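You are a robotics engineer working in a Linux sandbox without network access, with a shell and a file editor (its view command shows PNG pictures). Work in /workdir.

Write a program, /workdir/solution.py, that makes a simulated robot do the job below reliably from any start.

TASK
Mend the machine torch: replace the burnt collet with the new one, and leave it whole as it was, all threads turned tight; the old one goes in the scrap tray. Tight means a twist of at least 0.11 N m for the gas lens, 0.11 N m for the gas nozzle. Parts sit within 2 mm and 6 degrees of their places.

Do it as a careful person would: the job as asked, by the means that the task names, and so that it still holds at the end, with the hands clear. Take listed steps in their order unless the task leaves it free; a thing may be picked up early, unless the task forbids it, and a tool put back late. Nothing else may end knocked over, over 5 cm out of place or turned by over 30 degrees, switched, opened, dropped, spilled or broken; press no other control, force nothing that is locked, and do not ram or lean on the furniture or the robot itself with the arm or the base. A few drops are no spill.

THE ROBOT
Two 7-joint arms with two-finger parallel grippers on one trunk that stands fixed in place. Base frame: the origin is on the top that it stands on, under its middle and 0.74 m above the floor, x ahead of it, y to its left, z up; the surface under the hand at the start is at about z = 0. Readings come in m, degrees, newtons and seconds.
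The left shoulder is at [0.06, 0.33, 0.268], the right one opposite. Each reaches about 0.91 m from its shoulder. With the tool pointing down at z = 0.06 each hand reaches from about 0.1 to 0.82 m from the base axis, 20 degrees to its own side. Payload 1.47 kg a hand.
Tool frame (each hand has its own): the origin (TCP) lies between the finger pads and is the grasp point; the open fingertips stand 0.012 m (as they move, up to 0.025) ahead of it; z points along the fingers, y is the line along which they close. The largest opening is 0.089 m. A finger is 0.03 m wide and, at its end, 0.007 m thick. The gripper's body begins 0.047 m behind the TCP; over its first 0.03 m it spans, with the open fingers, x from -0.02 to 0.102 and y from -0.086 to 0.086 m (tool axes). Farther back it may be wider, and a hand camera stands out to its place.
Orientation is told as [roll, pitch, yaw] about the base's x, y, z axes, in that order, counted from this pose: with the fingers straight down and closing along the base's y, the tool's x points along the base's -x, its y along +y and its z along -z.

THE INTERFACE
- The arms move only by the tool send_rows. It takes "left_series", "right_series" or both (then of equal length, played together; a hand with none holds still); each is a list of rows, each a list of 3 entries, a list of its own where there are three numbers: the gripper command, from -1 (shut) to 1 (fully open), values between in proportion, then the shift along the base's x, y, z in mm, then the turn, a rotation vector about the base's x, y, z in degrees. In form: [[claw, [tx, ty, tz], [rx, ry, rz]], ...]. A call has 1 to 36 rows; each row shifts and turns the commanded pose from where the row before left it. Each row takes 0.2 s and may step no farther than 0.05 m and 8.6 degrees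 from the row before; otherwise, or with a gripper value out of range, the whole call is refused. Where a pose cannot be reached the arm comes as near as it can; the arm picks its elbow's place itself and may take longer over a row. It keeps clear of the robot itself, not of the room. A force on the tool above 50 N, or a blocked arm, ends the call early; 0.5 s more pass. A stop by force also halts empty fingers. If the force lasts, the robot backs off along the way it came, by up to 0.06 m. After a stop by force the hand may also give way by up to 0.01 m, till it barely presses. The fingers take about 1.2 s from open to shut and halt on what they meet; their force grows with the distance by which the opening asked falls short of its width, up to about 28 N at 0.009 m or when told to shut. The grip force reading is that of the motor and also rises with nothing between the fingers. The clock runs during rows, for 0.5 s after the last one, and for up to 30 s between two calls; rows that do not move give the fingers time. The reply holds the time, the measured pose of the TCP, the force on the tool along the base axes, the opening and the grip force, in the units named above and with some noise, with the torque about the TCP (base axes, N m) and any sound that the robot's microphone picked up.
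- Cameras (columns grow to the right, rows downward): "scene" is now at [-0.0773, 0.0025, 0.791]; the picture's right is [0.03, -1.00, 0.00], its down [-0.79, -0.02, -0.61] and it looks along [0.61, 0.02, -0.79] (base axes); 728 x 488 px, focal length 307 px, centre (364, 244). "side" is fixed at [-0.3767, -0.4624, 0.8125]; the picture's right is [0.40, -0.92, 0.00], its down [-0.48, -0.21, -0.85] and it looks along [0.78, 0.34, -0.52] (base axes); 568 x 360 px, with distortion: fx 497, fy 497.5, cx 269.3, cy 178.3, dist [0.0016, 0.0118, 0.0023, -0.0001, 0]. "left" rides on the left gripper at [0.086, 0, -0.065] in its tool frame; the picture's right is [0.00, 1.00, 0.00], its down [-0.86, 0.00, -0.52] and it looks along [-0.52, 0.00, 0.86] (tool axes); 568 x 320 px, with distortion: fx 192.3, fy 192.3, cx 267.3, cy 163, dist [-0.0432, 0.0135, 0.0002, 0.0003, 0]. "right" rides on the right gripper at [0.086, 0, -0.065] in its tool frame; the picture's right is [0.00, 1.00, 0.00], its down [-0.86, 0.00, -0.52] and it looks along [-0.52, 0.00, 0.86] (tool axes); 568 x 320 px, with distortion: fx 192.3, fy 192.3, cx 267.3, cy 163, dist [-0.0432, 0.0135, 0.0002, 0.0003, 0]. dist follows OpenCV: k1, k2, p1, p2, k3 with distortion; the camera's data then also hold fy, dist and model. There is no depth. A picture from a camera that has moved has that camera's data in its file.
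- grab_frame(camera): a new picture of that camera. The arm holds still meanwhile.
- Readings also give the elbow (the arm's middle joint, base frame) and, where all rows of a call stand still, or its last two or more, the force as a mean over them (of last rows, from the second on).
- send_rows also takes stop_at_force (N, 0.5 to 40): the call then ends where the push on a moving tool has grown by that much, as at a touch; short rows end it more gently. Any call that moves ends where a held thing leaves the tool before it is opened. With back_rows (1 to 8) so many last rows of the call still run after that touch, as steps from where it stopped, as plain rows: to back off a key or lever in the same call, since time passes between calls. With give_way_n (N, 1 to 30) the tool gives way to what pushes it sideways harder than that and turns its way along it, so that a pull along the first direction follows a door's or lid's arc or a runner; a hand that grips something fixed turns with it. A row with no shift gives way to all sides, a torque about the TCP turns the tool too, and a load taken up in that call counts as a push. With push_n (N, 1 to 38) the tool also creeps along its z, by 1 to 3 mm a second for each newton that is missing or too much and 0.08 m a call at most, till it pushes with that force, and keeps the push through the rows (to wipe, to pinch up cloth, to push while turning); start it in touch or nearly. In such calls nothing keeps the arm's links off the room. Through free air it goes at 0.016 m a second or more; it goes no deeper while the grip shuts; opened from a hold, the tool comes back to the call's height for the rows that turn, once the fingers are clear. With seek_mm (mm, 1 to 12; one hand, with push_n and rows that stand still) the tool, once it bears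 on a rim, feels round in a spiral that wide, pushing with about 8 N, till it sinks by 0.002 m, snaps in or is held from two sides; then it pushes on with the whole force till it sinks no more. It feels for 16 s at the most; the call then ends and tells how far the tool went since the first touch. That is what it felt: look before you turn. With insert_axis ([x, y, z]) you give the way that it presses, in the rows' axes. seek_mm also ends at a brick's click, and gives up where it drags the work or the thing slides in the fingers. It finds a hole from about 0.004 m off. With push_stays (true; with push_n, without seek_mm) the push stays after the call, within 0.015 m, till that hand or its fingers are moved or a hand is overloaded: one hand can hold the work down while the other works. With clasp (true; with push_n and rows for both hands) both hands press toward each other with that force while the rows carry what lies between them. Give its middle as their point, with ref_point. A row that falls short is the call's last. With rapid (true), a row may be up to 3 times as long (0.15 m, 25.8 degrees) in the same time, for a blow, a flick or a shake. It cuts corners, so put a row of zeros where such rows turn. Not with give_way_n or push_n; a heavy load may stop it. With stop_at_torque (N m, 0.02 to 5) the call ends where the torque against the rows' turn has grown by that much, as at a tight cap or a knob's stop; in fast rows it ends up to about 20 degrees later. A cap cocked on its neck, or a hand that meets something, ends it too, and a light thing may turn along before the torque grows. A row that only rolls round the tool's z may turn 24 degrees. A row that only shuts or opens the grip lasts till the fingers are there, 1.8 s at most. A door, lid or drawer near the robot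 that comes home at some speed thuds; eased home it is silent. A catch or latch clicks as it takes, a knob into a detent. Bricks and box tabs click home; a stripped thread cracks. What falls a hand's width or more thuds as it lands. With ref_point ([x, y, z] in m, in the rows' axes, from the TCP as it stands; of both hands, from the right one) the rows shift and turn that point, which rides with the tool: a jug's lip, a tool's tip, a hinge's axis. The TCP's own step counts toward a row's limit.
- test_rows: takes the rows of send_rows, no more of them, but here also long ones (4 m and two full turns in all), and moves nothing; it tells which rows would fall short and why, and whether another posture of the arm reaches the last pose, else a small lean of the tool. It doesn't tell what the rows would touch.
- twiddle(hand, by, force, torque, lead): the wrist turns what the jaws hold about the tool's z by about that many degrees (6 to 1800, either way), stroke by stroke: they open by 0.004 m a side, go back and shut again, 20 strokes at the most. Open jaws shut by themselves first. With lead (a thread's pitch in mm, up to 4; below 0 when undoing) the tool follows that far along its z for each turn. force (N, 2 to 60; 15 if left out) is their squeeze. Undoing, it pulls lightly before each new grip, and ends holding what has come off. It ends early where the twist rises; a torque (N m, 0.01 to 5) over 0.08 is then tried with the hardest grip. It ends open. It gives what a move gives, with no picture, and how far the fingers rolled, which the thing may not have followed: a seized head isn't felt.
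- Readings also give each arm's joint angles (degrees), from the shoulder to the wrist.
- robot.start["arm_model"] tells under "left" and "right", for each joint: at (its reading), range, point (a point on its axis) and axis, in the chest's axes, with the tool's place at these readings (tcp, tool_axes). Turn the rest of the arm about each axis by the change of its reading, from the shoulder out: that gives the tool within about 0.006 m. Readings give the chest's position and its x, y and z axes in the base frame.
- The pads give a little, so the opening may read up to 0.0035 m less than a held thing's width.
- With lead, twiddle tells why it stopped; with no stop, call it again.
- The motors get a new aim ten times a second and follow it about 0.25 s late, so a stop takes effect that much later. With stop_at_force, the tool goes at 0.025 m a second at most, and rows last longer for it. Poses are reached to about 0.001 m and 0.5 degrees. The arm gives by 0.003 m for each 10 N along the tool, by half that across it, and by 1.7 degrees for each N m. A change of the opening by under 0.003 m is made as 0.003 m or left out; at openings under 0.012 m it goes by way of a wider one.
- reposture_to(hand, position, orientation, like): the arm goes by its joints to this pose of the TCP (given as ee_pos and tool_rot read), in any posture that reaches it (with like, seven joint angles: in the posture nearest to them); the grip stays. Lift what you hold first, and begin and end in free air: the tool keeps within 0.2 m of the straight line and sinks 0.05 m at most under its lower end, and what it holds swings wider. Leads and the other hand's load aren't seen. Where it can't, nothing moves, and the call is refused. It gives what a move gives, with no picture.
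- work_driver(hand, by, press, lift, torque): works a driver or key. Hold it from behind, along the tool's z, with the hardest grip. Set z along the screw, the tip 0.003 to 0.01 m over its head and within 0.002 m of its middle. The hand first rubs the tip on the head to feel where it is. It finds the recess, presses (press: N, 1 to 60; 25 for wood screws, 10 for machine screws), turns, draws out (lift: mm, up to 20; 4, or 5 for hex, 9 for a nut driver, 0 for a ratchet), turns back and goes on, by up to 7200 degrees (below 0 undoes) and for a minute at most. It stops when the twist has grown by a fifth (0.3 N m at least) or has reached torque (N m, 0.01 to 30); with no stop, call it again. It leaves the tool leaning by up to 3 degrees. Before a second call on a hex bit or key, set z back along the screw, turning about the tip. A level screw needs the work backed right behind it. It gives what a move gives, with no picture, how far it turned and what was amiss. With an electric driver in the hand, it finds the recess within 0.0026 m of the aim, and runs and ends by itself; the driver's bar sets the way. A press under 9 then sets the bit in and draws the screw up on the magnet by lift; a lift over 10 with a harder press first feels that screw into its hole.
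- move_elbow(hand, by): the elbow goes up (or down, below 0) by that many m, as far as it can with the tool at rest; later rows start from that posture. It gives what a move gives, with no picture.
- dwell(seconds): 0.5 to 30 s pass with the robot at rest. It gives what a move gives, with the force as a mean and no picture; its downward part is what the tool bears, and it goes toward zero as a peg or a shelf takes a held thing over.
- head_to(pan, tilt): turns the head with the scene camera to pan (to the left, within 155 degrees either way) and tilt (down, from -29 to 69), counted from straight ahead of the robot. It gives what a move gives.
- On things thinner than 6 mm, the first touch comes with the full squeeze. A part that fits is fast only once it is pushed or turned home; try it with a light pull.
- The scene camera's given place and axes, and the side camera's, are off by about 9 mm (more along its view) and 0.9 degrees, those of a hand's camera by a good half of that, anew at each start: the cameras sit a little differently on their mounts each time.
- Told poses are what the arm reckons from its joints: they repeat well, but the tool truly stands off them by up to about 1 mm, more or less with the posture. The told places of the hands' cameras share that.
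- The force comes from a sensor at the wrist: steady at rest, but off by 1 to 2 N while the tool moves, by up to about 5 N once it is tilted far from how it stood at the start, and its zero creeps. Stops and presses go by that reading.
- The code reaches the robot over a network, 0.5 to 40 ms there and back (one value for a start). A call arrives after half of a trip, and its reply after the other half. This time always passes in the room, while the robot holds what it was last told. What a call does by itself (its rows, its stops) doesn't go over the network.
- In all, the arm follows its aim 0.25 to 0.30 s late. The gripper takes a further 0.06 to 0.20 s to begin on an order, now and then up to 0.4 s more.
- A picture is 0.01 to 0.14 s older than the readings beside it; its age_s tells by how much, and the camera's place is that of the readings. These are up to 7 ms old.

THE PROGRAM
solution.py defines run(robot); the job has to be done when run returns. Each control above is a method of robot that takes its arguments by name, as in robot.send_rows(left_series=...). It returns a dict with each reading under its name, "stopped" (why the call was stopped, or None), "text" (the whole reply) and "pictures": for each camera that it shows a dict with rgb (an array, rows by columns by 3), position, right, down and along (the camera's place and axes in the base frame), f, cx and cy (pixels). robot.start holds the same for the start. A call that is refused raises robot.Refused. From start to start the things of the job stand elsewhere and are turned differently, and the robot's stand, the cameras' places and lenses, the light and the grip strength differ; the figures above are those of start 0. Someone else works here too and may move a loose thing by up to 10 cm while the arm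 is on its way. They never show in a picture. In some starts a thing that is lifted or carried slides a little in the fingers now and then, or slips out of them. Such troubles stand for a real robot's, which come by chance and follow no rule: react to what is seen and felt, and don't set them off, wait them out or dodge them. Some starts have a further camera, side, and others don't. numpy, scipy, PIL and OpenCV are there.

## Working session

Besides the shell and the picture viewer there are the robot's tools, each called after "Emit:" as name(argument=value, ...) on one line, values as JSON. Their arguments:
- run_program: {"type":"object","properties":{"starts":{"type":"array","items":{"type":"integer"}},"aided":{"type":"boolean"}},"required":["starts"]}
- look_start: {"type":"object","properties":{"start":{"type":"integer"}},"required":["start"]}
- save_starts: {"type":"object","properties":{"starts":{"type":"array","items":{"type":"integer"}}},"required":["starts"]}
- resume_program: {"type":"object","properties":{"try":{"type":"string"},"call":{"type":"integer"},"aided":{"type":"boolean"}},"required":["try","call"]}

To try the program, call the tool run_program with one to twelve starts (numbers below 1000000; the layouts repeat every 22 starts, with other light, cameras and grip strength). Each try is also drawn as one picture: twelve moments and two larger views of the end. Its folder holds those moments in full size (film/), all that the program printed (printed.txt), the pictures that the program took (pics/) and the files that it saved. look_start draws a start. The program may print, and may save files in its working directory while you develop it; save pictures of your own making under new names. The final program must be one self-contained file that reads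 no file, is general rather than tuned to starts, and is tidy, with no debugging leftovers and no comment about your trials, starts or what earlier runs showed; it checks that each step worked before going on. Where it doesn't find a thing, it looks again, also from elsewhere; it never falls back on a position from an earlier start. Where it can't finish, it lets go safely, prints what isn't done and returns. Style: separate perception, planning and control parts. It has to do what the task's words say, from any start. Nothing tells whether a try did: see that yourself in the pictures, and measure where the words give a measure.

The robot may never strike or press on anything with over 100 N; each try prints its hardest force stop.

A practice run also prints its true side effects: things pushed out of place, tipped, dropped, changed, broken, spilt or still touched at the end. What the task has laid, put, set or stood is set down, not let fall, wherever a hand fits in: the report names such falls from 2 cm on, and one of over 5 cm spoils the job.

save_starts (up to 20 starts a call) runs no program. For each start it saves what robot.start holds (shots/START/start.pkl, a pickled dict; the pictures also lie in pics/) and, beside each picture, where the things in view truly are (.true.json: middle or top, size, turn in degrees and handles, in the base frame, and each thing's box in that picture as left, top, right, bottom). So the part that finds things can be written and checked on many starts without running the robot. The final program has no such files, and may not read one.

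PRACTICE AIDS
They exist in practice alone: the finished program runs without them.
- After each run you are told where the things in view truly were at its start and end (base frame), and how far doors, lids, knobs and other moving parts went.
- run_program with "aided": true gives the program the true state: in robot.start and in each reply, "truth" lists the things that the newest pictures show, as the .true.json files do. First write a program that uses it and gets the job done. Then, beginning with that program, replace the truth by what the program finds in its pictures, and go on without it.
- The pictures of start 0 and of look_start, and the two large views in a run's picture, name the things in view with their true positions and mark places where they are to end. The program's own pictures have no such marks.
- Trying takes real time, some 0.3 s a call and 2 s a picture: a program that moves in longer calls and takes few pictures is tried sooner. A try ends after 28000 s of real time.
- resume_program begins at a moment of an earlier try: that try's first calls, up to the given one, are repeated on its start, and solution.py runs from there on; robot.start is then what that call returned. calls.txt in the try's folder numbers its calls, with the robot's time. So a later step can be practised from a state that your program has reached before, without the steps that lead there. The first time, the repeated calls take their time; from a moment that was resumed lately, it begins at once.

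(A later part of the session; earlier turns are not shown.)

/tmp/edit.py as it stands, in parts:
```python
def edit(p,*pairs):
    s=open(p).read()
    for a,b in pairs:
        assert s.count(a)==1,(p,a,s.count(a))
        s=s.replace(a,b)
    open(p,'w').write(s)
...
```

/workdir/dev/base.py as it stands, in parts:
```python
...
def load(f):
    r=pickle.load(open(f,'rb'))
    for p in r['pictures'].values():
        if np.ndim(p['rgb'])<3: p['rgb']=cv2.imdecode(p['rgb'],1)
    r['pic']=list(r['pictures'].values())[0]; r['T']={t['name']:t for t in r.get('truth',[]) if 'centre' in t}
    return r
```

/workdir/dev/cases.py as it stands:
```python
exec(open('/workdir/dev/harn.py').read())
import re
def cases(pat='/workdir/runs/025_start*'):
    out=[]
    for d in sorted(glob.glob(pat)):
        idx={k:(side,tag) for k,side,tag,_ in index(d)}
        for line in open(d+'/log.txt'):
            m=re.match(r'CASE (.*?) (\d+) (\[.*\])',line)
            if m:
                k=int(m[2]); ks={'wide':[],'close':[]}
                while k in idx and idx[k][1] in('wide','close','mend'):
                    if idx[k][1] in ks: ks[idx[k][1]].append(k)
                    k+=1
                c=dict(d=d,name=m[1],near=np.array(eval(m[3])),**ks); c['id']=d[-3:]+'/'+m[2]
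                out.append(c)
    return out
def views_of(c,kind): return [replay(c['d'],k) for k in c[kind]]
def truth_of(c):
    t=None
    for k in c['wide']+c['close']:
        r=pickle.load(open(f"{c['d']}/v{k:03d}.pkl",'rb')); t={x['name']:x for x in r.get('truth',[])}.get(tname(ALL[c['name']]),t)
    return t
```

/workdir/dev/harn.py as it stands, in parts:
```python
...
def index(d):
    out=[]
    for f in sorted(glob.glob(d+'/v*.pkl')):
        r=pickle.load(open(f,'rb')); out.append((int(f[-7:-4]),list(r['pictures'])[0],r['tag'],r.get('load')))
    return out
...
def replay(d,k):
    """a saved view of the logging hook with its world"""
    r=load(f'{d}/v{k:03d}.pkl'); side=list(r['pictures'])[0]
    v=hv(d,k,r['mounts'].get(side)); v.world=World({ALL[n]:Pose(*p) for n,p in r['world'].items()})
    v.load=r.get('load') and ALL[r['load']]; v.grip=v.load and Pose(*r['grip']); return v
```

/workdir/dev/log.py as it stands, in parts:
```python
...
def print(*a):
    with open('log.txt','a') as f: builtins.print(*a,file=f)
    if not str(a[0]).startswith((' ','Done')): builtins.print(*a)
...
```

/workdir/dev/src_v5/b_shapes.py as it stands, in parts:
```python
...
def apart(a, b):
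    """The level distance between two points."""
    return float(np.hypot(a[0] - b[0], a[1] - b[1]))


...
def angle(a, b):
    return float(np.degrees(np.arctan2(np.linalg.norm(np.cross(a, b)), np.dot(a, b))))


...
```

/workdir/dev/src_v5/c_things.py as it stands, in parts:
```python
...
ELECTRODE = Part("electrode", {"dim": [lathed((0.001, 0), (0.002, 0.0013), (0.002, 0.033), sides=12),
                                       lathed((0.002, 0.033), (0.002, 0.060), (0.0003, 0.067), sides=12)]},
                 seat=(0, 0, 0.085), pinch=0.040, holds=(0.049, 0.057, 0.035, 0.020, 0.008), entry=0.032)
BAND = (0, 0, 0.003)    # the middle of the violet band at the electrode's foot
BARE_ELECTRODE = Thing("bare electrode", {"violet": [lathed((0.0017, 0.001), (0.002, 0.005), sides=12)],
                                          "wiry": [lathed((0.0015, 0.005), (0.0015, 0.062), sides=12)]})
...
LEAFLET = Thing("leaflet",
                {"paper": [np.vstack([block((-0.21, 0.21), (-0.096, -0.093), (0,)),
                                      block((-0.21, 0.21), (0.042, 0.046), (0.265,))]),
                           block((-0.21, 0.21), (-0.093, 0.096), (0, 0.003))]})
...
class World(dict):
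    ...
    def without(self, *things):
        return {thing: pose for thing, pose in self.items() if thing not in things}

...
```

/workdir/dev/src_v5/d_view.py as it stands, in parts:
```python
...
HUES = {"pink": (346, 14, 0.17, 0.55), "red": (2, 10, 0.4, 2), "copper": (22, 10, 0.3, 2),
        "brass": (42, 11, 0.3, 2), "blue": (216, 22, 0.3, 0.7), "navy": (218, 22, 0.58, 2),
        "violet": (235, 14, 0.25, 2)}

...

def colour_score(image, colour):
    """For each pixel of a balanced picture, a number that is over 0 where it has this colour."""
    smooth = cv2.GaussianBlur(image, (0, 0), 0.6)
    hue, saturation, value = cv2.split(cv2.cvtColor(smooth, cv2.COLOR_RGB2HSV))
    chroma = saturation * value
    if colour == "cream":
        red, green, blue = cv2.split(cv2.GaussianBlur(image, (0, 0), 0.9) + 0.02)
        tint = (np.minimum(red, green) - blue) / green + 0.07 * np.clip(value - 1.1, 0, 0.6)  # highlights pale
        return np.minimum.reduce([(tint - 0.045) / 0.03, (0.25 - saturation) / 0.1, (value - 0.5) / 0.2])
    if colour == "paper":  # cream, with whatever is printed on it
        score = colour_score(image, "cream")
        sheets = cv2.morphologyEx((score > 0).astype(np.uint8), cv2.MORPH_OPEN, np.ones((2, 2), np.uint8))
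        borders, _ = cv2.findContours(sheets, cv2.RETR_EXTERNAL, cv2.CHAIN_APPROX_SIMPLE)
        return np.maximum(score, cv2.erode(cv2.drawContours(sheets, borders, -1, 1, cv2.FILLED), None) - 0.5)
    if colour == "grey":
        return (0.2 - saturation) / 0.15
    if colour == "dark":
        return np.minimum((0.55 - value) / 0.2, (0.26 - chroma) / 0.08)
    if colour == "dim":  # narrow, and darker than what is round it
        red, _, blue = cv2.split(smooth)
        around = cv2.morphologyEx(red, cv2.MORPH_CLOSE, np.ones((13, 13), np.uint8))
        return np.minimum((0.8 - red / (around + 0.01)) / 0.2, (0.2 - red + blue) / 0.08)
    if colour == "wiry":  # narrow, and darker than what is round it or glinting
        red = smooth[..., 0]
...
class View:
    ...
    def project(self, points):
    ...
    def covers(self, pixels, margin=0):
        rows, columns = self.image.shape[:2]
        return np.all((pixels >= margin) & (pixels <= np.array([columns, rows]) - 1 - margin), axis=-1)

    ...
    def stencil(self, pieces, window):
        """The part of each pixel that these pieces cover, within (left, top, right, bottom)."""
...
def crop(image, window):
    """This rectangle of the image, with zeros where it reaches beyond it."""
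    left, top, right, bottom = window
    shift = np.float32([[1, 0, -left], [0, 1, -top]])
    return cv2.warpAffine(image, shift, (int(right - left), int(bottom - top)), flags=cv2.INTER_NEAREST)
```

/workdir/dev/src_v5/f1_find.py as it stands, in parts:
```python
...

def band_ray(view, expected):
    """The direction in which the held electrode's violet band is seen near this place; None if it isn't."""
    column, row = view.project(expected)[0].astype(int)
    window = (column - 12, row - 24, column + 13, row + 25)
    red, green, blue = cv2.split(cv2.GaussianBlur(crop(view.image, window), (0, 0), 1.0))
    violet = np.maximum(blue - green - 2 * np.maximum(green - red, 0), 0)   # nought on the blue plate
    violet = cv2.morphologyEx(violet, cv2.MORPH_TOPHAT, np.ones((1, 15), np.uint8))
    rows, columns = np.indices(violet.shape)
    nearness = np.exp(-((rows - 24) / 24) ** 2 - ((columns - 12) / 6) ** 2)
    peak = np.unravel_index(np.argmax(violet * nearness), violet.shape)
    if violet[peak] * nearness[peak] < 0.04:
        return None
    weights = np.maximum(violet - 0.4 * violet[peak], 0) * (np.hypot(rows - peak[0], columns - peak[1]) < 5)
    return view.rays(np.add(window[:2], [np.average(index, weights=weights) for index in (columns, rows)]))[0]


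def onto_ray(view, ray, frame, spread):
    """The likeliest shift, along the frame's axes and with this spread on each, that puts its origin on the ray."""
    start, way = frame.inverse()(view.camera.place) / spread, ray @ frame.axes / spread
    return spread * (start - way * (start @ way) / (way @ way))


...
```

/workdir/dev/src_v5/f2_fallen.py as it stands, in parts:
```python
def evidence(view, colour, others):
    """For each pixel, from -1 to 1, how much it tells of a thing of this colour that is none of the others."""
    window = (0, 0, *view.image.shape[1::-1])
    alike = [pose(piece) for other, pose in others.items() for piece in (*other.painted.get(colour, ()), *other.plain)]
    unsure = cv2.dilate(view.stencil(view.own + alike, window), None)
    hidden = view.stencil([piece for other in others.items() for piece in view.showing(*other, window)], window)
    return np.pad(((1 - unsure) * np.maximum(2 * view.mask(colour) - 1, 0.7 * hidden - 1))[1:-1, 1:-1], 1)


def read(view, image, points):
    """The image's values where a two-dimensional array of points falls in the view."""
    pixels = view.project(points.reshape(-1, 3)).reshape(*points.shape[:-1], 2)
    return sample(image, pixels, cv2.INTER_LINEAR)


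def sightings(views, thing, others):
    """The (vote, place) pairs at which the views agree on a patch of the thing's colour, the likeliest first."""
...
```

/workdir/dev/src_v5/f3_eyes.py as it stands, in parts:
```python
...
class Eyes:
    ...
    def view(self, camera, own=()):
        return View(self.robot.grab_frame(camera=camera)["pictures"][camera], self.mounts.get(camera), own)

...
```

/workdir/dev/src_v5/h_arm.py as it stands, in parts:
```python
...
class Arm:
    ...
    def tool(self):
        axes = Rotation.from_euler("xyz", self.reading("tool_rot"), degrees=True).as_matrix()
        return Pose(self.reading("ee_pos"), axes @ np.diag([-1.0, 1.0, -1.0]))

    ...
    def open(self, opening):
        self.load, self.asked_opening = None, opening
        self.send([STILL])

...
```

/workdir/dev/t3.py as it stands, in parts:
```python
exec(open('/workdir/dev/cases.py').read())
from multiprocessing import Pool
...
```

View /tmp/m.png

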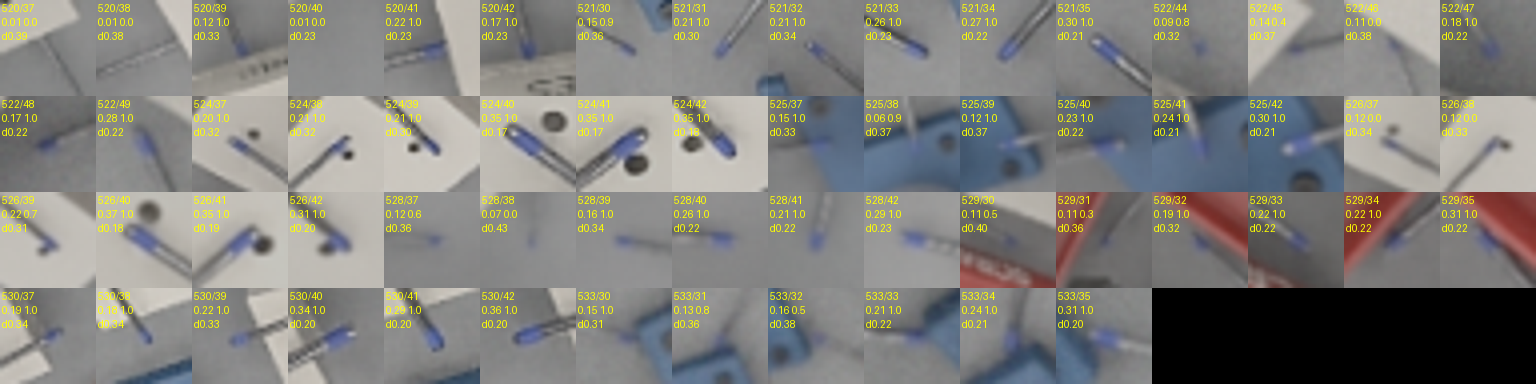

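View /tmp/m2.png

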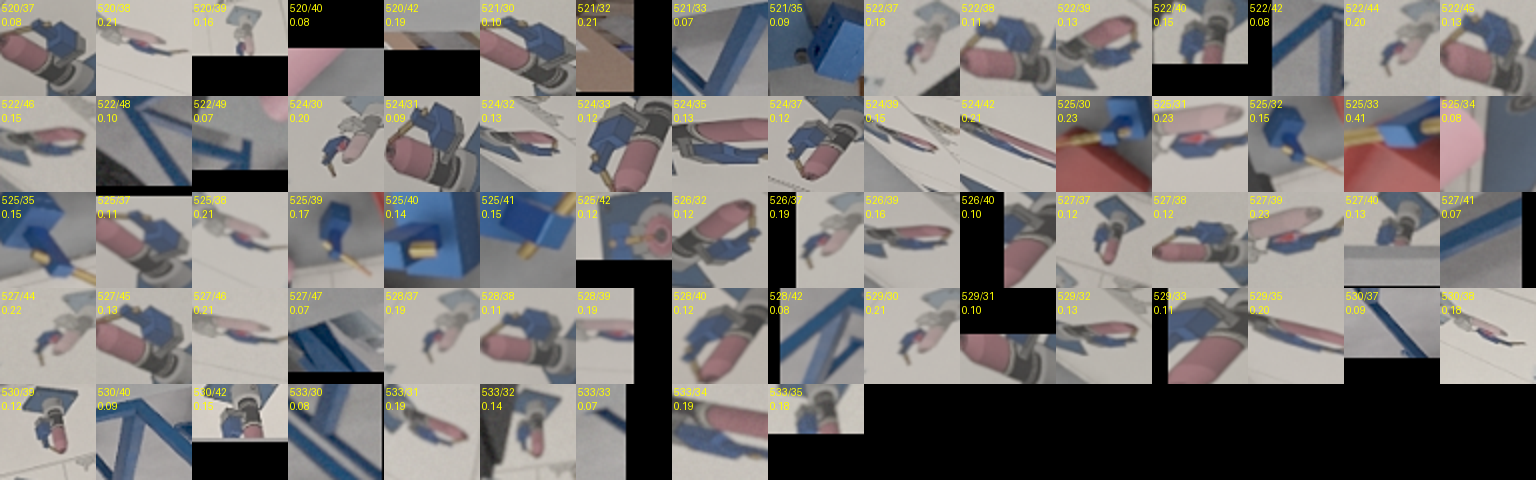

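```bash
cd /workdir && python3 - <<'EOF'
exec(open('dev/edit.py').read())
edit('src/d_view.py',
('''"navy": (218, 22, 0.58, 2),
        "violet": (235, 14, 0.25, 2)}''','''"navy": (218, 22, 0.58, 2)}'''),
('''def colour_score(image, colour):''','''def violet(image):
    """How much more violet each pixel is than its surroundings. It is nought on blue and on red."""
    red, green, blue = cv2.split(cv2.GaussianBlur(image, (0, 0), 0.9))
    excess = np.maximum(blue - green - 2 * np.maximum(green - red, 0), 0)
    return cv2.morphologyEx(excess, cv2.MORPH_TOPHAT, np.ones((15, 15), np.uint8))


def colour_score(image, colour):'''),
('''    if colour == "grey":
''','''    if colour == "violet":
        return (violet(image) - 0.07) / 0.07
    if colour == "grey":
'''))
edit('src/f1_find.py',
('''    red, green, blue = cv2.split(cv2.GaussianBlur(crop(view.image, window), (0, 0), 1.0))
    violet = np.maximum(blue - green - 2 * np.maximum(green - red, 0), 0)   # nought on the blue plate
    violet = cv2.morphologyEx(violet, cv2.MORPH_TOPHAT, np.ones((1, 15), np.uint8))
    rows, columns = np.indices(violet.shape)
''','''    strength = crop(violet(view.image), window)
    rows, columns = np.indices(strength.shape)
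'''),
('''    peak = np.unravel_index(np.argmax(violet * nearness), violet.shape)
    if violet[peak] * nearness[peak] < 0.04:
        return None
    weights = np.maximum(violet - 0.4 * violet[peak], 0) *''','''    peak = np.unravel_index(np.argmax(strength * nearness), strength.shape)
    if strength[peak] * nearness[peak] < 0.04:
        return None
    weights = np.maximum(strength - 0.4 * strength[peak], 0) *'''))
edit('src/f2_fallen.py',
('''    alike = [pose(piece) for other, pose in others.items() for piece in (*other.painted.get(colour, ()), *other.plain)]
    unsure = cv2.dilate(view.stencil(view.own + alike, window), None)
''','''    alike = [pose(piece) for other, pose in others.items()
             for piece in (other.shape if other is LEAFLET or isinstance(other, Part)
                           else (*other.painted.get(colour, ()), *other.plain))]
    unsure = cv2.dilate(view.stencil(view.own + alike, window), np.ones((5, 5), np.uint8))
'''))
EOF
cat > /tmp/v2.py <<'EOF'
exec(open('/workdir/dev/cases.py').read())
from multiprocessing import Pool
cv2.setNumThreads(1)
E=pickle.load(open('/workdir/dev/ecases.pkl','rb'))
def one(e):
    vs=[replay(e['d'],k) for k in e['ks']]; W=vs[-1].world; t=e['t']
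    if e['d'].endswith('501') and e['ks'][0]>60: return None
    s=sightings(vs,BARE_ELECTRODE,W.without(ELECTRODE))
    tr=[(round(float(v),2),np.round(p,3).tolist()) for v,p in s if apart(p,t['centre'])<0.04][:1]
    fa=[(round(float(v),2),np.round(p,3).tolist()) for v,p in s if apart(p,t['centre'])>=0.04][:2]
    look=np.mean([v.tool.place for v in vs],0)
    return f"{e['d'][-3:]} {e['ks']} {e['found']} off {apart(look,t['centre']):.2f} z {look[2]:.2f} true {tr} false {fa}"
with Pool(2) as p:
    for r in p.imap(one,E):
        if r: print(r)
EOF
OMP_NUM_THREADS=1 python3 /tmp/v2.py
```

```text
501 [21, 22, 23] False off 0.10 z 0.15 true [(0.99, [0.332, 0.205, 0.007])] false []
501 [24, 25, 26] False off 0.29 z 0.15 true [] false [(0.33, [0.37, 0.182, 0.043])]
501 [30, 31, 32] False off 0.32 z 0.22 true [] false [(0.31, [0.329, 0.245, 0.04]), (0.05, [1.215, 0.154, 0.033])]
501 [36, 37, 38] False off 0.22 z 0.23 true [(0.92, [0.33, 0.205, 0.006])] false []
501 [39, 40, 41] False off 0.22 z 0.14 true [] false [(0.33, [0.354, 0.2, 0.045])]
501 [45, 46, 47] False off 0.16 z 0.16 true [(0.99, [0.33, 0.204, 0.006])] false []
501 [51, 52, 53] False off 0.08 z 0.11 true [(0.66, [0.332, 0.205, 0.007])] false []
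501 [57, 58, 59] True off 0.31 z 0.12 true [] false [(0.33, [0.374, 0.187, 0.038])]
502 [47, 48, 49] False off 0.09 z 0.23 true [(0.88, [0.503, 0.001, 0.003])] false []
502 [50, 51, 52] False off 0.21 z 0.14 true [(0.66, [0.508, 0.0, 0.005])] false []
502 [53, 54, 55] False off 0.11 z 0.15 true [(0.66, [0.504, 0.001, 0.005])] false []
502 [56, 57, 58] True off 0.18 z 0.14 true [] false [(0.33, [0.531, -0.035, 0.037])]
502 [63, 64, 65] True off 0.19 z 0.14 true [(0.08, [0.511, -0.013, 0.015])] false []
502 [70, 71, 72] False off 0.21 z 0.15 true [(0.49, [0.505, 0.0, 0.005])] false []
502 [73, 74, 75] True off 0.02 z 0.15 true [(1.0, [0.503, 0.001, 0.004])] false [(0.21, [0.946, 0.119, 0.025])]
502 [80, 81, 82] True off 0.07 z 0.15 true [(1.0, [0.503, -0.0, 0.003])] false [(0.17, [0.951, 0.121, 0.025]), (0.03, [1.008, 0.135, 0.018])]
502 [92, 93, 94] True off 0.03 z 0.12 true [(0.99, [0.191, -0.111, 0.004])] false []
504 [47, 48, 49] True off 0.08 z 0.23 true [(0.99, [0.565, -0.067, 0.004])] false []
504 [54, 55, 56] True off 0.10 z 0.15 true [(0.66, [0.567, -0.064, 0.005])] false []
504 [61, 62, 63] True off 0.10 z 0.15 true [(0.66, [0.569, -0.062, 0.005])] false [(0.04, [0.297, -0.451, 0.021])]
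504 [73, 74, 75] True off 0.10 z 0.15 true [(0.99, [0.572, -0.06, 0.004])] false []
504 [80, 81, 82] True off 0.10 z 0.15 true [(0.66, [0.57, -0.061, 0.005])] false [(0.03, [-0.159, -0.036, 0.02])]
504 [88, 89, 90] True off 0.02 z 0.14 true [(1.0, [0.228, -0.196, 0.004])] false [(0.27, [-0.154, -0.093, 0.025])]
505 [47, 48, 49] False off 0.09 z 0.23 true [(0.15, [0.494, -0.013, 0.024])] false []
505 [50, 51, 52] False off 0.15 z 0.13 true [] false []
505 [53, 54, 55] False off 0.21 z 0.17 true [(0.33, [0.509, 0.006, 0.042])] false []
505 [56, 57, 58] False off 0.07 z 0.13 true [(0.33, [0.493, -0.005, 0.032])] false []
505 [59, 60, 61] False off 0.14 z 0.16 true [] false []
505 [67, 68, 69] False off 0.32 z 0.19 true [] false []
505 [73, 74, 75] False off 0.02 z 0.14 true [(0.5, [0.488, -0.017, 0.004])] false [(0.01, [0.765, -0.425, 0.022])]
505 [76, 77, 78] False off 0.17 z 0.11 true [(0.38, [0.505, -0.027, 0.031])] false [(0.02, [1.005, -0.45, 0.013])]
505 [79, 80, 81] False off 0.34 z 0.26 true [] false []
505 [85, 86, 87] False off 0.20 z 0.11 true [(0.02, [0.501, -0.011, 0.016])] false []
505 [91, 92, 93] False off 0.15 z 0.11 true [(0.33, [0.505, -0.003, 0.035])] false [(0.03, [0.544, 0.025, 0.011])]
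505 [97, 98, 99] True off 0.05 z 0.15 true [(0.62, [0.489, -0.017, 0.005])] false []
505 [105, 106, 107] False off 0.36 z 0.15 true [] false [(0.33, [0.32, -0.228, 0.04])]
505 [108, 109, 110] True off 0.04 z 0.11 true [(1.0, [0.257, -0.222, 0.003])] false [(0.05, [-0.202, -0.108, 0.019])]
505 [122, 123, 124] False off 0.12 z 0.13 true [(1.0, [0.513, -0.17, 0.004])] false [(0.05, [0.658, 0.003, 0.022])]
505 [125, 126, 127] True off 0.03 z 0.11 true [(1.0, [0.512, -0.169, 0.003])] false [(0.04, [0.633, -0.47, 0.017]), (0.03, [0.332, -0.513, 0.016])]
505 [139, 140, 141] True off 0.11 z 0.16 true [(1.0, [0.514, -0.169, 0.003])] false [(0.06, [0.653, 0.016, 0.016])]
505 [153, 154, 155] False off 0.12 z 0.13 true [(1.0, [0.514, -0.17, 0.004])] false [(0.06, [0.66, 0.004, 0.022])]
505 [156, 157, 158] True off 0.03 z 0.11 true [(1.0, [0.512, -0.169, 0.003])] false []
506 [56, 57, 58] True off 0.07 z 0.23 true [(0.95, [0.652, -0.147, 0.004])] false []
507 [28, 29, 30] False off 0.10 z 0.15 true [(0.97, [0.614, -0.08, 0.014])] false []
507 [35, 36, 37] False off 0.10 z 0.15 true [(0.95, [0.614, -0.08, 0.014])] false []
507 [42, 43, 44] False off 0.10 z 0.15 true [(0.96, [0.614, -0.079, 0.014])] false []
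507 [49, 50, 51] False off 0.10 z 0.15 true [(0.97, [0.613, -0.08, 0.014])] false []
507 [56, 57, 58] False off 0.10 z 0.15 true [(0.95, [0.614, -0.079, 0.015])] false []
507 [63, 64, 65] False off 0.10 z 0.15 true [(0.96, [0.613, -0.08, 0.014])] false []
507 [70, 71, 72] False off 0.10 z 0.15 true [(0.96, [0.614, -0.08, 0.015])] false []
507 [77, 78, 79] False off 0.10 z 0.15 true [(0.96, [0.613, -0.079, 0.015])] false []
507 [84, 85, 86] False off 0.10 z 0.15 true [(0.95, [0.614, -0.079, 0.014])] false []
510 [36, 37, 38] True off 0.06 z 0.15 true [(0.93, [0.48, -0.064, 0.033])] false []
510 [44, 45, 46] True off 0.03 z 0.11 true [(1.0, [0.333, -0.172, 0.003])] false []
510 [52, 53, 54] True off 0.03 z 0.12 true [(1.0, [0.225, -0.107, 0.004])] false []
```

```bash
cd /workdir && python3 - <<'EOF'
import pickle
E=pickle.load(open('dev/eviews.pkl','rb')); print(len(E),E[0])
EOF
cat > /tmp/v3.py <<'EOF'
exec(open('/workdir/dev/cases.py').read())
new=band_ray
src=open('/workdir/dev/src_v5/f1_find.py').read(); i=src.index('def band_ray'); j=src.index('def onto_ray')
exec(src[i:j].replace('def band_ray','def old'))
ds=[]
for d in sorted(glob.glob('/workdir/runs/02[1267]_start*')):
    for k,side,tag,ld in index(d):
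        if ld=='electrode':
            v=replay(d,k); p=(v.tool*v.grip)(BAND)
            if not v.covers(v.project(p)[0],10): continue
            a,b=old(v,p),new(v,p)
            if a is None or b is None: print(d[-12:],k,a is None,b is None); continue
            dd=np.radians(angle(a,b))*np.linalg.norm(p-v.camera.place)*1000; ds.append(dd)
            if dd>0.3: print(d[-12:],k,round(dd,2))
print(len(ds),np.percentile(ds,[50,90,100]))
EOF
OMP_NUM_THREADS=1 python3 /tmp/v3.py
```

```text
84 ('/workdir/runs/021_start1', 18, 'carry')
026_start505 26 True True
026_start505 27 True False
026_start505 28 True False
026_start505 29 True False
026_start505 31 True False
026_start505 32 True True
026_start505 33 True True
026_start505 34 True True
026_start505 35 True True
026_start505 37 True True
026_start505 38 True True
026_start505 39 True True
026_start505 40 True True
026_start505 41 True True
026_start505 43 True True
026_start505 44 True True
026_start505 45 True True
026_start505 46 True True
026_start505 47 True True
026_start505 48 True True
026_start505 49 True True
026_start505 50 True True
026_start505 51 True True
026_start505 52 True True
026_start505 53 True True
026_start505 54 True True
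026_start505 55 True True
026_start505 56 True True
026_start505 57 True True
026_start505 58 True True
026_start505 59 True True
026_start505 60 True True
026_start505 61 True True
026_start505 62 True True
026_start505 63 True True
026_start505 64 True True
026_start505 65 True True
026_start505 66 True True
026_start505 67 True True
026_start505 68 True True
026_start505 69 True True
026_start505 70 True True
026_start505 71 True True
026_start505 72 True True
026_start505 73 True True
026_start505 74 True True
026_start505 75 True True
026_start505 76 True True
026_start505 77 True True
026_start505 78 True True
026_start505 79 True True
026_start505 80 True True
026_start505 81 True True
026_start505 82 True True
026_start505 83 True True
026_start505 84 True True
026_start505 85 True True
026_start505 86 True True
026_start505 87 True True
026_start505 88 True True
026_start505 89 True True
026_start505 90 True True
026_start505 91 True True
026_start505 92 True True
026_start505 93 True True
026_start505 94 True True
026_start505 95 True True
027_start501 61 1.61
027_start502 96 True True
027_start502 97 True True
027_start504 92 True True
027_start504 93 True True
027_start510 56 0.32
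102 [0.0111 0.03   1.608 ]
```

```bash
cd /workdir && cp dev/fallen_worlds.pkl dev/fallen_worlds_old.pkl; (OMP_NUM_THREADS=1 timeout 560 python3 dev/t3.py electrode "new collet" "burnt collet" 2>&1 | cut -c1-220)
```

```text
520/44 burnt collet z 0.102 far 0.00 wide rank 19 vote 0.17 others [0.6, 0.5, 0.43, 0.43] sock [0.88] widesock [0.69] err [-0.6 -0.3 -0.5] tilt 0/0 low 86.0 0.3s
520/51 burnt collet z 0.005 far 0.07 wide rank 0 vote 0.92 others [0.46, 0.33, 0.32, 0.3] sock [] widesock [] err [0.3 0.1 0.8] tilt 84/85 low 0.0 20.2s
521/42 burnt collet z 0.102 far 0.01 wide rank None vote None others [0.62, 0.55, 0.46, 0.44] sock [0.82] widesock [0.62] err [-0.3 -0.3 -0.5] tilt 0/0 low 86.0 0.3s
521/49 burnt collet z 0.009 far 0.02 wide rank 0 vote 0.52 others [0.45, 0.41, 0.39, 0.19] sock [] widesock [] err [ 1.8 -1.   0.8] tilt 84/85 low 4.0 12.3s
522/51 burnt collet z 0.02 far 0.00 wide rank 1 vote 0.48 others [0.5, 0.42, 0.3, 0.23] sock [] widesock [] err [ 1.6  0.  -0.5] tilt 0/0 low 4.0 13.0s
524/44 burnt collet z 0.009 far 0.01 wide rank 0 vote 0.55 others [0.33, 0.29, 0.28, 0.26] sock [] widesock [] err [-0.4  0.9  0.8] tilt 84/85 low 4.0 10.9s
525/44 burnt collet z 0.005 far 0.04 wide rank 0 vote 0.9 others [0.4, 0.3, 0.3, 0.3] sock [0.08] widesock [] err [-0.1 -0.9  0.8] tilt 84/85 low 0.0 19.9s
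526/44 burnt collet z 0.016 far 0.04 wide rank 0 vote 0.66 others [0.21, 0.2, 0.2, 0.19] sock [0.08] widesock [] err [ 0.1 -0.4 -0.5] tilt 0/0 low 0.0 23.8s
527/51 burnt collet z 0.02 far 0.00 wide rank 0 vote 0.6 others [0.32, 0.29, 0.27, 0.22] sock [] widesock [] err [ 0.7  0.1 -0.5] tilt 0/0 low 4.0 12.7s
528/44 burnt collet z 0.02 far 0.04 wide rank 0 vote 0.72 others [0.32, 0.28, 0.25, 0.25] sock [] widesock [] err [ 0.5 -0.5 -0.5] tilt 0/0 low 4.0 14.6s
529/37 burnt collet z 0.102 far 0.05 wide rank None vote None others [0.35, 0.32, 0.31, 0.31] sock [0.87] widesock [0.66] err [ 0.2 -0.3 -0.5] tilt 0/0 low 86.0 0.3s
529/44 burnt collet z 0.02 far 0.01 wide rank 0 vote 0.55 others [0.25, 0.24, 0.22, 0.21] sock [] widesock [] err [ 0.3 -0.1 -0.5] tilt 0/0 low 4.0 16.3s
530/44 burnt collet z 0.102 far 0.05 wide rank None vote None others [0.57, 0.57, 0.31, 0.29] sock [0.87] widesock [0.68] err [ 0.2 -0.6 -0.5] tilt 0/0 low 86.0 0.4s
530/51 burnt collet z 0.02 far 0.01 wide rank 0 vote 0.58 others [0.37, 0.35, 0.31, 0.27] sock [] widesock [] err [ 0.8 -0.2 -0.5] tilt 0/0 low 4.0 14.0s
533/37 burnt collet z 0.017 far 0.07 wide rank 0 vote 0.77 others [0.44, 0.28, 0.27, 0.2] sock [0.07] widesock [0.03] err [-0.4  0.8  0.8] tilt 84/85 low 12.0 21.7s
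520/37 electrode z 0.002 far 0.06 wide rank 0 vote 0.29 others [0.04] sock [0.04] widesock [0.1, 0.0] err [-1.7 -0.1  0. ] tilt 90/90 low 0.0 10.2s
521/30 electrode z 0.002 far 0.05 wide rank 0 vote 0.99 others [0.09] sock [0.05, 0.07] widesock [0.11, 0.21] err [-1.1 -1.8  0. ] tilt 90/90 low 0.0 15.4s
522/37 electrode z 0.118 far 0.06 wide rank None vote None others [0.03] sock [0.75, 0.07] widesock [0.3, 0.05] err [ 0.9 -0.1  0.5] tilt 0/0 low 85.0 0.2s
522/44 electrode z 0.002 far 0.07 wide rank 0 vote 0.42 others [0.37, 0.1] sock [0.09, 0.06] widesock [0.2, 0.05] err [2.1 0.1 0. ] tilt 90/90 low 0.0 8.6s
524/30 electrode z 0.118 far 0.00 wide rank None vote None others [] sock [0.78, 0.01] widesock [0.54, 0.01] err [-0.4  0.9  0.5] tilt 0/0 low 85.0 0.2s
524/37 electrode z 0.032 far 0.03 wide rank 0 vote 0.93 others [] sock [0.06] widesock [0.14, 0.05] err [-1.   1.2  0. ] tilt 90/90 low 30.0 12.0s
525/30 electrode z 0.118 far 0.00 wide rank None vote None others [0.44, 0.42, 0.31] sock [0.8, 0.01] widesock [0.44, 0.08] err [-0.3 -0.8  0.5] tilt 0/0 low 85.0 0.2s
525/37 electrode z 0.008 far 0.06 wide rank 0 vote 0.56 others [0.36] sock [0.1, 0.0] widesock [0.09, 0.0] err [0.5 0.9 0.6] tilt 104/104 low 0.0 15.2s
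526/30 electrode z 0.118 far 0.00 wide rank None vote None others [] sock [0.74, 0.01] widesock [0.31, 0.02] err [-0.3  0.   0.5] tilt 0/0 low 85.0 0.2s
526/37 electrode z 0.032 far 0.03 wide rank 0 vote 0.33 others [] sock [0.2] widesock [0.15, 0.09] err [-0.6  0.2  0. ] tilt 90/90 low 30.0 12.4s
527/37 electrode z 0.118 far 0.00 wide rank None vote None others [] sock [0.66, 0.01] widesock [0.47, 0.0] err [0.2 0.5 0.5] tilt 0/0 low 85.0 0.1s
527/44 electrode z 0.04 far 0.00 wide rank None vote None others [] sock [0.0, 0.36] widesock [0.23, 0.44] err [-1.  -2.1 -0.5] tilt 0/4 low 6.0 0.1s
528/37 electrode z 0.002 far 0.13 wide rank 0 vote 0.51 others [0.37, 0.05] sock [0.12] widesock [0.17, 0.24] err [0.3 1.3 0. ] tilt 90/90 low 0.0 8.8s
529/30 electrode z 0.002 far 0.08 wide rank 0 vote 0.6 others [0.41] sock [0.11] widesock [0.14, 0.01] err [1.2 0.3 0. ] tilt 90/90 low 0.0 11.5s
530/37 electrode z 0.032 far 0.01 wide rank 0 vote 0.9 others [] sock [0.14, 0.16] widesock [0.09, 0.1] err [0.5 0.6 0. ] tilt 90/90 low 30.0 16.3s
533/30 electrode z 0.002 far 0.08 wide rank 0 vote 0.97 others [0.04, 0.04, 0.03] sock [0.06, 0.15] widesock [0.1, 0.0] err [0.7 0.9 0. ] tilt 90/90 low 0.0 16.2s
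521/56 new collet z 0.016 far 0.03 wide rank 0 vote 0.79 others [0.21] sock [0.07] widesock [0.08] err [-0.1 -0.2 -0.5] tilt 0/0 low 0.0 18.4s
522/63 new collet z 0.005 far 0.12 wide rank 0 vote 0.88 others [] sock [] widesock [0.04] err [-0.8 -0.8  0.8] tilt 84/85 low 0.0 10.3s
523/46 new collet z 0.005 far 0.10 wide rank 0 vote 0.92 others [0.07] sock [] widesock [0.0] err [1.7 1.  0.8] tilt 84/85 low 0.0 12.9s
524/51 new collet z 0.016 far 0.06 wide rank 0 vote 0.86 others [] sock [0.0] widesock [0.08] err [-0.5  0.6 -0.5] tilt 0/0 low 0.0 9.8s
525/52 new collet z 0.016 far 0.07 wide rank 0 vote 0.71 others [0.26, 0.23] sock [] widesock [0.01] err [-0.1 -0.8 -0.5] tilt 0/0 low 0.0 19.2s
526/51 new collet z 0.005 far 0.12 wide rank 0 vote 0.79 others [0.11] sock [0.02] widesock [0.04] err [0.1 0.3 0.8] tilt 84/85 low 0.0 14.6s
527/58 new collet z 0.016 far 0.00 wide rank 0 vote 0.87 others [] sock [] widesock [] err [ 0.4  0.5 -0.5] tilt 0/0 low 0.0 16.6s
528/51 new collet z 0.011 far 0.04 wide rank 0 vote 0.85 others [] sock [0.0] widesock [0.0] err [-0.6  0.3 -0.3] tilt 61/61 low 0.0 18.0s
529/51 new collet z 0.016 far 0.00 wide rank 0 vote 0.79 others [] sock [0.06] widesock [0.03] err [ 0.7 -0.5 -0.5] tilt 0/0 low 0.0 17.1s
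530/58 new collet z 0.005 far 0.06 wide rank 0 vote 0.77 others [] sock [0.12] widesock [0.08] err [ 0.9 -0.8  0.8] tilt 84/85 low 0.0 18.4s
533/44 new collet z 0.016 far 0.00 wide rank 0 vote 0.88 others [] sock [0.0] widesock [-0.0] err [-0.9 -0.  -0.5] tilt 0/0 low 0.0 8.0s
```

```bash
cd /workdir && grep -E "^ +l .*go/" runs/027_start501/log.txt | sed -E 's/ e \[[^]]*\]//; s/ F \[[^]]*\] Tz [-0-9.]* w [0-9.]*//' | awk 'NR%3==0' | cut -c1-190 | head -90; python3 - <<'EOF'
import pickle
s=pickle.load(open('/workdir/shots/0/start.pkl','rb'))
for k in ('left','right'): print(s['arm_model'][k]['range'],s['arm_model'][k]['at'])
EOF
```

```text
      l go/follow/send2 18 t 27.0 p [0.5085, 0.257, 0.23] r [0.0, 0.1, 65.7] j [28, -3, -19, 119, -1, 62, -104] 
      l go/follow/send2 12 t 36.0 p [0.5079, 0.2568, 0.1902] r [-0.2, -0.1, -139.3] j [23, 0, -14, 123, 0, 56, 50] 
      l go/follow/send2 2 t 64.9 p [0.545, 0.2967, 0.1874] r [0.0, 0.3, -135.6] j [17, 5, -14, 117, 1, 57, 47] 
      l go/follow/send2 4 t 85.5 p [0.5952, 0.1788, 0.1068] r [0.0, 0.2, 150.1] j [22, 24, -7, 106, 3, 49, -16] 
      l go/follow/send2 2 t 102.3 p [0.5113, 0.2638, 0.1269] r [0.0, -0.1, 61.2] j [10, 5, -1, 128, 0, 46, -110] 
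      l go/follow/send2 2 t 132.8 p [0.512, 0.2633, 0.1302] r [-0.1, 0.1, 62.1] j [3, 5, 5, 128, 0, 46, -109] 
      l go/follow/send2 18 t 158.5 p [0.6662, 0.2485, 0.118] r [0.1, 0.1, -165.1] j [4, 33, 3, 89, -2, 57, 23] 
      l go/follow/send2 2 t 172.0 p [0.5117, 0.2633, 0.1577] r [0.2, -0.1, 164.5] j [2, 2, 5, 126, 0, 51, -7] 
      l go/follow/send2 2 t 203.3 p [0.5115, 0.2632, 0.1314] r [0.0, 0.2, 61.1] j [0, 5, 9, 128, 0, 47, -109] 
      l go/follow/send2 2 t 234.2 p [0.5114, 0.2635, 0.2081] r [0.0, 0.0, -78.8] j [8, -1, 0, 121, 0, 59, 109] 
      l go/follow/send2 15 t 253.9 p [0.5114, 0.2628, 0.1883] r [-0.1, 0.1, 164.4] j [4, 0, 3, 123, 0, 56, -7] 
      l go/follow/send2 6 t 263.8 p [0.4277, 0.1877, 0.2056] r [0.0, 0.2, 152.2] j [11, -13, 9, 134, 2, 58, -8] 
      l go/follow/send2 3 t 268.4 p [0.4069, 0.1688, 0.2256] r [0.1, 0.1, 149.4] j [12, -16, 11, 134, 3, 62, -8] 
      l go/follow/send2 17 t 280.3 p [0.4381, 0.2538, 0.2298] r [0.2, 0.0, -110.1] j [5, -16, 5, 133, 1, 62, 79] 
      l go/follow/send2 17 t 295.0 p [0.4138, 0.1863, 0.1483] r [0.2, 0.1, -110.3] j [14, -10, 8, 142, 1, 48, 90] 
      l go/follow/send2 17 t 309.3 p [0.6027, 0.1889, 0.1494] r [0.0, -0.2, -101.6] j [30, 22, -18, 101, 8, 56, 87] 
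      l go/follow/send2 17 t 323.9 p [0.5962, 0.2575, 0.2298] r [0.0, 0.3, -102.5] j [29, 14, -24, 99, 6, 67, 80] 
      l go/follow/send2 19 t 338.1 p [0.3799, 0.5538, 0.3109] r [0.3, -0.2, -66.0] j [-6, -19, -24, 121, -8, 76, 86] 
      l go/follow/send2 17 t 353.5 p [0.4864, 0.4059, 0.2297] r [0.3, -0.1, -86.9] j [31, -9, -40, 124, -6, 62, 88] 
      l go/follow/send2 17 t 368.4 p [0.5134, 0.2822, 0.2277] r [-0.1, 0.0, -93.4] j [56, -3, -49, 119, -3, 62, 95] 
      l go/follow/send2 17 t 382.7 p [0.4907, 0.3348, 0.1119] r [0.0, -0.2, -86.8] j [80, 20, -82, 133, 28, 47, 71] 
      l go/follow/send2 17 t 397.2 p [0.318, 0.4241, 0.2597] r [0.2, -0.1, -87.9] j [90, 67, -135, 142, 40, 95, 27] 
      l go/follow/send2 18 t 412.0 p [0.3177, 0.4244, 0.2619] r [0.2, -0.1, -87.9] j [94, 63, -137, 143, 37, 92, 31] 
      l go/follow/send2 17 t 427.8 p [0.2921, 0.2399, 0.2299] r [-0.2, 0.0, -127.3] j [130, 77, -134, 149, 44, 98, 24] 
      l go/follow/send2 17 t 442.3 p [0.2487, 0.1837, 0.1114] r [-0.1, 0.0, -127.2] j [147, 94, -113, 163, 68, 101, 35] 
      l go/follow/send2 17 t 456.9 p [0.3854, 0.0856, 0.2295] r [0.2, 0.0, -134.4] j [121, 65, -113, 124, 56, 93, 36] 
      l go/follow/send2 17 t 470.8 p [0.6201, 0.2202, 0.1245] r [0.1, 0.0, -97.6] j [67, 65, -84, 96, 65, 82, 56] 
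      l go/follow/send2 2 t 495.2 p [0.5668, 0.1925, 0.1157] r [0.2, 19.8, 161.4] j [91, 46, -81, 126, 74, 47, -52] 
      l go/follow/send2 2 t 500.4 p [0.4174, 0.1596, 0.1005] r [0.0, -14.8, 156.5] j [101, 48, -85, 124, 46, 77, -34] 
      l go/follow/send2 17 t 511.8 p [0.4993, 0.1204, 0.2302] r [0.1, 0.2, 154.3] j [101, 42, -95, 110, 43, 78, -32] 
      l go/follow/send2 17 t 526.3 p [0.4252, 0.1593, 0.1487] r [0.2, -0.1, 154.8] j [117, 45, -101, 134, 49, 67, -38] 
      l go/follow/send2 17 t 540.9 p [0.3821, 0.172, 0.1357] r [0.0, -0.2, 153.5] j [127, 49, -107, 143, 51, 67, -40] 
      l go/follow/send2 17 t 555.1 p [0.6733, 0.1314, 0.2299] r [0.1, -0.1, 162.3] j [51, 53, -67, 61, 48, 90, -20] 
      l go/follow/send2 17 t 568.9 p [0.4427, 0.4535, 0.1656] r [-0.1, 0.0, -162.0] j [79, 38, -105, 134, 41, 64, -32] 
      l go/follow/send2 17 t 586.4 p [0.6049, 0.1538, 0.1124] r [0.0, -0.2, 162.6] j [69, 51, -69, 97, 51, 69, -30] 
      l go/follow/send2 17 t 600.8 p [0.593, 0.3024, 0.2301] r [0.0, -0.1, 177.6] j [65, 40, -82, 98, 40, 78, -26] 
      l go/follow/send2 17 t 615.6 p [0.5302, 0.2597, 0.2279] r [0.0, -0.1, 172.2] j [88, 37, -95, 112, 39, 75, -28] 
      l go/follow/send2 17 t 630.1 p [0.5386, 0.3047, 0.142] r [0.1, -0.1, 177.6] j [76, 41, -84, 119, 46, 65, -32] 
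      l go/follow/send2 17 t 644.9 p [0.4224, 0.2988, 0.23] r [-0.2, 0.0, 175.8] j [111, 46, -121, 134, 39, 78, -33] 
      l go/follow/send2 17 t 660.1 p [0.3504, 0.3052, 0.112] r [-0.1, 0.0, 175.9] j [126, 46, -118, 158, 47, 59, -35] 
      l go/follow/send2 17 t 676.3 p [0.3141, 0.0983, 0.2297] r [0.1, -0.1, 138.8] j [133, 74, -122, 134, 56, 100, -50] 
      l go/follow/send2 17 t 691.0 p [0.2613, 0.1464, 0.1123] r [-0.1, -0.1, 138.8] j [151, 78, -111, 158, 65, 86, -50] 
      l go/follow/send2 17 t 705.7 p [0.391, -0.0569, 0.2298] r [0.1, -0.1, 131.8] j [117, 55, -97, 103, 55, 89, -35] 
      l go/follow/send2 17 t 720.5 p [0.3442, -0.0021, 0.1119] r [-0.1, -0.1, 132.1] j [130, 56, -92, 128, 61, 71, -41] 
      l go/follow/send2 17 t 734.8 p [0.5759, -0.0408, 0.2302] r [-0.1, -0.1, 146.0] j [73, 57, -77, 65, 55, 93, -23] 
      l go/follow/send2 17 t 749.2 p [0.4504, 0.1563, 0.1824] r [0.0, 0.0, 157.7] j [111, 50, -102, 126, 51, 76, -37] 
      l go/follow/send2 17 t 764.1 p [0.5175, 0.0009, 0.1118] r [-0.1, -0.1, 145.8] j [92, 58, -77, 99, 59, 74, -33] 
      l go/follow/send2 17 t 778.3 p [0.7089, 0.1714, 0.2304] r [0.0, 0.1, 168.0] j [40, 60, -71, 49, 56, 96, -17] 
      l go/follow/send2 17 t 793.1 p [0.7361, 0.1643, 0.1128] r [0.2, 0.0, 168.0] j [38, 70, -65, 49, 59, 85, -17] 
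      l go/follow/send2 17 t 807.2 p [0.7223, 0.4071, 0.2297] r [-0.1, -0.2, -171.7] j [20, 60, -70, 49, 55, 95, -17] 
      l go/follow/send2 17 t 821.7 p [0.6286, 0.5759, 0.1488] r [0.0, -0.1, -154.8] j [21, 59, -73, 80, 56, 81, -26] 
      l go/follow/send2 17 t 837.4 p [0.5436, 0.5718, 0.2384] r [-0.1, 0.1, -151.3] j [35, 45, -85, 95, 45, 82, -27] 
      l go/follow/send2 17 t 853.6 p [0.6767, 0.4018, 0.1122] r [-0.1, -0.2, -171.4] j [36, 58, -67, 82, 54, 75, -26] 
      l go/follow/send2 17 t 869.1 p [0.42, 0.1928, 0.1841] r [0.1, 0.0, 161.2] j [118, 49, -110, 134, 47, 74, -36] 
      l go/follow/send2 17 t 882.7 p [0.5154, 0.5457, 0.2598] r [-0.1, 0.3, -152.5] j [44, 19, -79, 104, 20, 72, -12] 
      l go/follow/send2 17 t 898.3 p [0.4988, 0.5386, 0.2317] r [0.1, 0.0, -152.2] j [93, -6, -116, 112, -6, 64, 7] 
      l go/follow/send2 19 t 909.8 p [0.142, 0.3626, 0.3203] r [0.2, -0.2, 139.3] j [140, 80, -175, 148, 4, 111, -77] left hand out of reach, approached as far as the arm can: row 1 (row 1: 
      l go/follow/send2 17 t 918.7 p [0.4995, 0.1204, 0.2298] r [-0.2, 0.1, 154.3] j [100, 46, -96, 109, 46, 81, -33] 
      l go/follow/send2 17 t 933.3 p [0.4259, 0.1591, 0.1483] r [-0.1, 0.0, 155.1] j [116, 48, -101, 133, 51, 69, -39] 
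      l go/follow/send2 17 t 947.8 p [0.3863, 0.1781, 0.1312] r [-0.2, 0.1, 154.9] j [125, 51, -106, 143, 54, 68, -41] 
      l go/follow/send2 17 t 962.1 p [0.6743, 0.1315, 0.2298] r [-0.2, 0.2, 162.5] j [51, 52, -65, 62, 46, 88, -20] 
      l go/follow/send2 17 t 975.9 p [0.4417, 0.4532, 0.1658] r [-0.1, 0.2, -161.9] j [80, 37, -106, 134, 40, 63, -31] 
      l go/follow/send2 17 t 993.7 p [0.6061, 0.1534, 0.1118] r [-0.1, 0.2, 162.4] j [69, 51, -69, 97, 51, 69, -30] 
      l go/follow/send2 17 t 1007.8 p [0.5937, 0.3018, 0.2293] r [-0.2, 0.0, 177.2] j [65, 39, -81, 99, 39, 77, -26] 
      l go/follow/send2 17 t 1022.5 p [0.531, 0.2602, 0.2274] r [-0.1, 0.3, 172.0] j [88, 37, -95, 113, 38, 74, -28] 
      l go/follow/send2 17 t 1037.0 p [0.5397, 0.305, 0.1422] r [-0.2, 0.3, 177.3] j [76, 40, -84, 119, 45, 63, -31] 
      l go/follow/send2 17 t 1052.1 p [0.4411, 0.2034, 0.1969] r [-0.1, 0.2, 162.2] j [115, 43, -109, 131, 42, 72, -33] 
      l go/follow/send2 17 t 1066.5 p [0.423, 0.299, 0.2297] r [-0.4, 0.3, 175.9] j [112, 46, -121, 134, 39, 77, -33] 
      l go/follow/send2 17 t 1081.6 p [0.3757, 0.1532, 0.1597] r [-0.2, 0.1, 151.3] j [132, 48, -111, 141, 48, 69, -37] 
      l go/follow/send2 17 t 1095.5 p [0.3519, 0.3053, 0.1115] r [-0.1, 0.0, 175.7] j [127, 44, -120, 158, 45, 57, -34] 
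      l go/follow/send2 17 t 1111.5 p [0.3148, 0.0987, 0.2296] r [0.0, 0.4, 138.5] j [134, 72, -122, 135, 55, 98, -49] 
      l go/follow/send2 17 t 1126.0 p [0.2619, 0.1466, 0.1115] r [-0.3, 0.0, 138.6] j [151, 77, -111, 158, 65, 85, -50] 
      l go/follow/send2 17 t 1140.7 p [0.3921, -0.0567, 0.2301] r [0.0, 0.4, 131.8] j [117, 56, -98, 103, 55, 88, -36] 
      l go/follow/send2 17 t 1155.2 p [0.3449, -0.0022, 0.1119] r [-0.3, 0.1, 131.7] j [130, 55, -92, 128, 60, 70, -41] 
      l go/follow/send2 17 t 1169.5 p [0.5767, -0.0405, 0.2298] r [-0.3, 0.2, 145.4] j [73, 57, -76, 66, 54, 92, -23] 
      l go/follow/send2 17 t 1184.3 p [0.5184, 0.0012, 0.1118] r [-0.1, 0.2, 145.6] j [91, 57, -76, 99, 58, 73, -33] 
      l go/follow/send2 17 t 1198.4 p [0.7102, 0.1709, 0.2299] r [-0.2, 0.1, 167.7] j [40, 60, -69, 48, 54, 95, -17] 
      l go/follow/send2 17 t 1213.2 p [0.7376, 0.1646, 0.1119] r [0.0, 0.2, 167.8] j [38, 69, -63, 49, 57, 84, -17] 
      l go/follow/send2 17 t 1227.2 p [0.7234, 0.4072, 0.23] r [-0.3, 0.0, -172.0] j [20, 59, -68, 49, 53, 95, -17] 
      l go/follow/send2 17 t 1242.1 p [0.6769, 0.4022, 0.1118] r [-0.1, 0.1, -171.8] j [37, 59, -68, 82, 55, 75, -27] 
      l go/follow/send2 17 t 1256.4 p [0.6297, 0.566, 0.1536] r [-0.1, 0.3, -155.7] j [22, 56, -72, 81, 54, 79, -26] 
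      l go/follow/send2 17 t 1271.2 p [0.516, 0.546, 0.2599] r [-0.2, 0.3, -152.9] j [46, 42, -94, 102, 42, 83, -28] 
      l go/follow/send2 17 t 1286.6 p [0.5502, 0.5712, 0.2296] r [-0.3, 0.2, -151.9] j [34, 43, -82, 95, 43, 80, -26] 
      l go/follow/send2 17 t 1302.3 p [0.5, 0.5384, 0.2316] r [-0.2, 0.4, -152.9] j [51, 37, -93, 110, 38, 75, -26] 
      l go/follow/send2 17 t 1317.7 p [0.5827, 0.6132, 0.2791] r [-0.2, 0.4, -149.8] j [16, 43, -73, 74, 41, 89, -21] 
      l go/follow/send2 14 t 1331.7 p [0.1376, 0.3152, 0.3195] r [0.0, 0.1, 99.8] j [-3, -82, 3, 148, 3, 113, -81] left hand out of reach, approached as far as the arm can: row 1 (row 1: the
      l go/follow/send2 17 t 1340.2 p [0.4987, 0.1208, 0.2299] r [-0.2, 0.0, 154.7] j [-10, 3, 36, 113, -2, 63, 2] 
      l go/follow/send2 17 t 1354.8 p [0.4249, 0.1588, 0.1487] r [-0.3, 0.1, 154.8] j [-1, -7, 26, 138, 3, 48, -2] 
      l go/follow/send2 17 t 1369.3 p [0.3848, 0.1785, 0.1327] r [0.0, 0.1, 155.0] j [0, -14, 25, 147, 8, 45, -6] 
      l go/follow/send2 17 t 1383.6 p [0.6733, 0.1311, 0.2303] r [-0.1, 0.0, 162.6] j [6, 38, 18, 64, -11, 79, 6] 
[[-175.0, 175.0], [-116.0, 118.0], [-175.0, 175.0], [-3.0, 181.0], [-175.0, 175.0], [-95.0, 178.0], [-175.0, 175.0]] [38.21, -14.95, -2.76, 99.92, -0.58, 95.0, -144.3]
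[[-175.0, 175.0], [-116.0, 118.0], [-175.0, 175.0], [-3.0, 181.0], [-175.0, 175.0], [-95.0, 178.0], [-175.0, 175.0]] [71.45, -38.03, -49.49, 114.0, -27.95, 92.69, -152.64]
```

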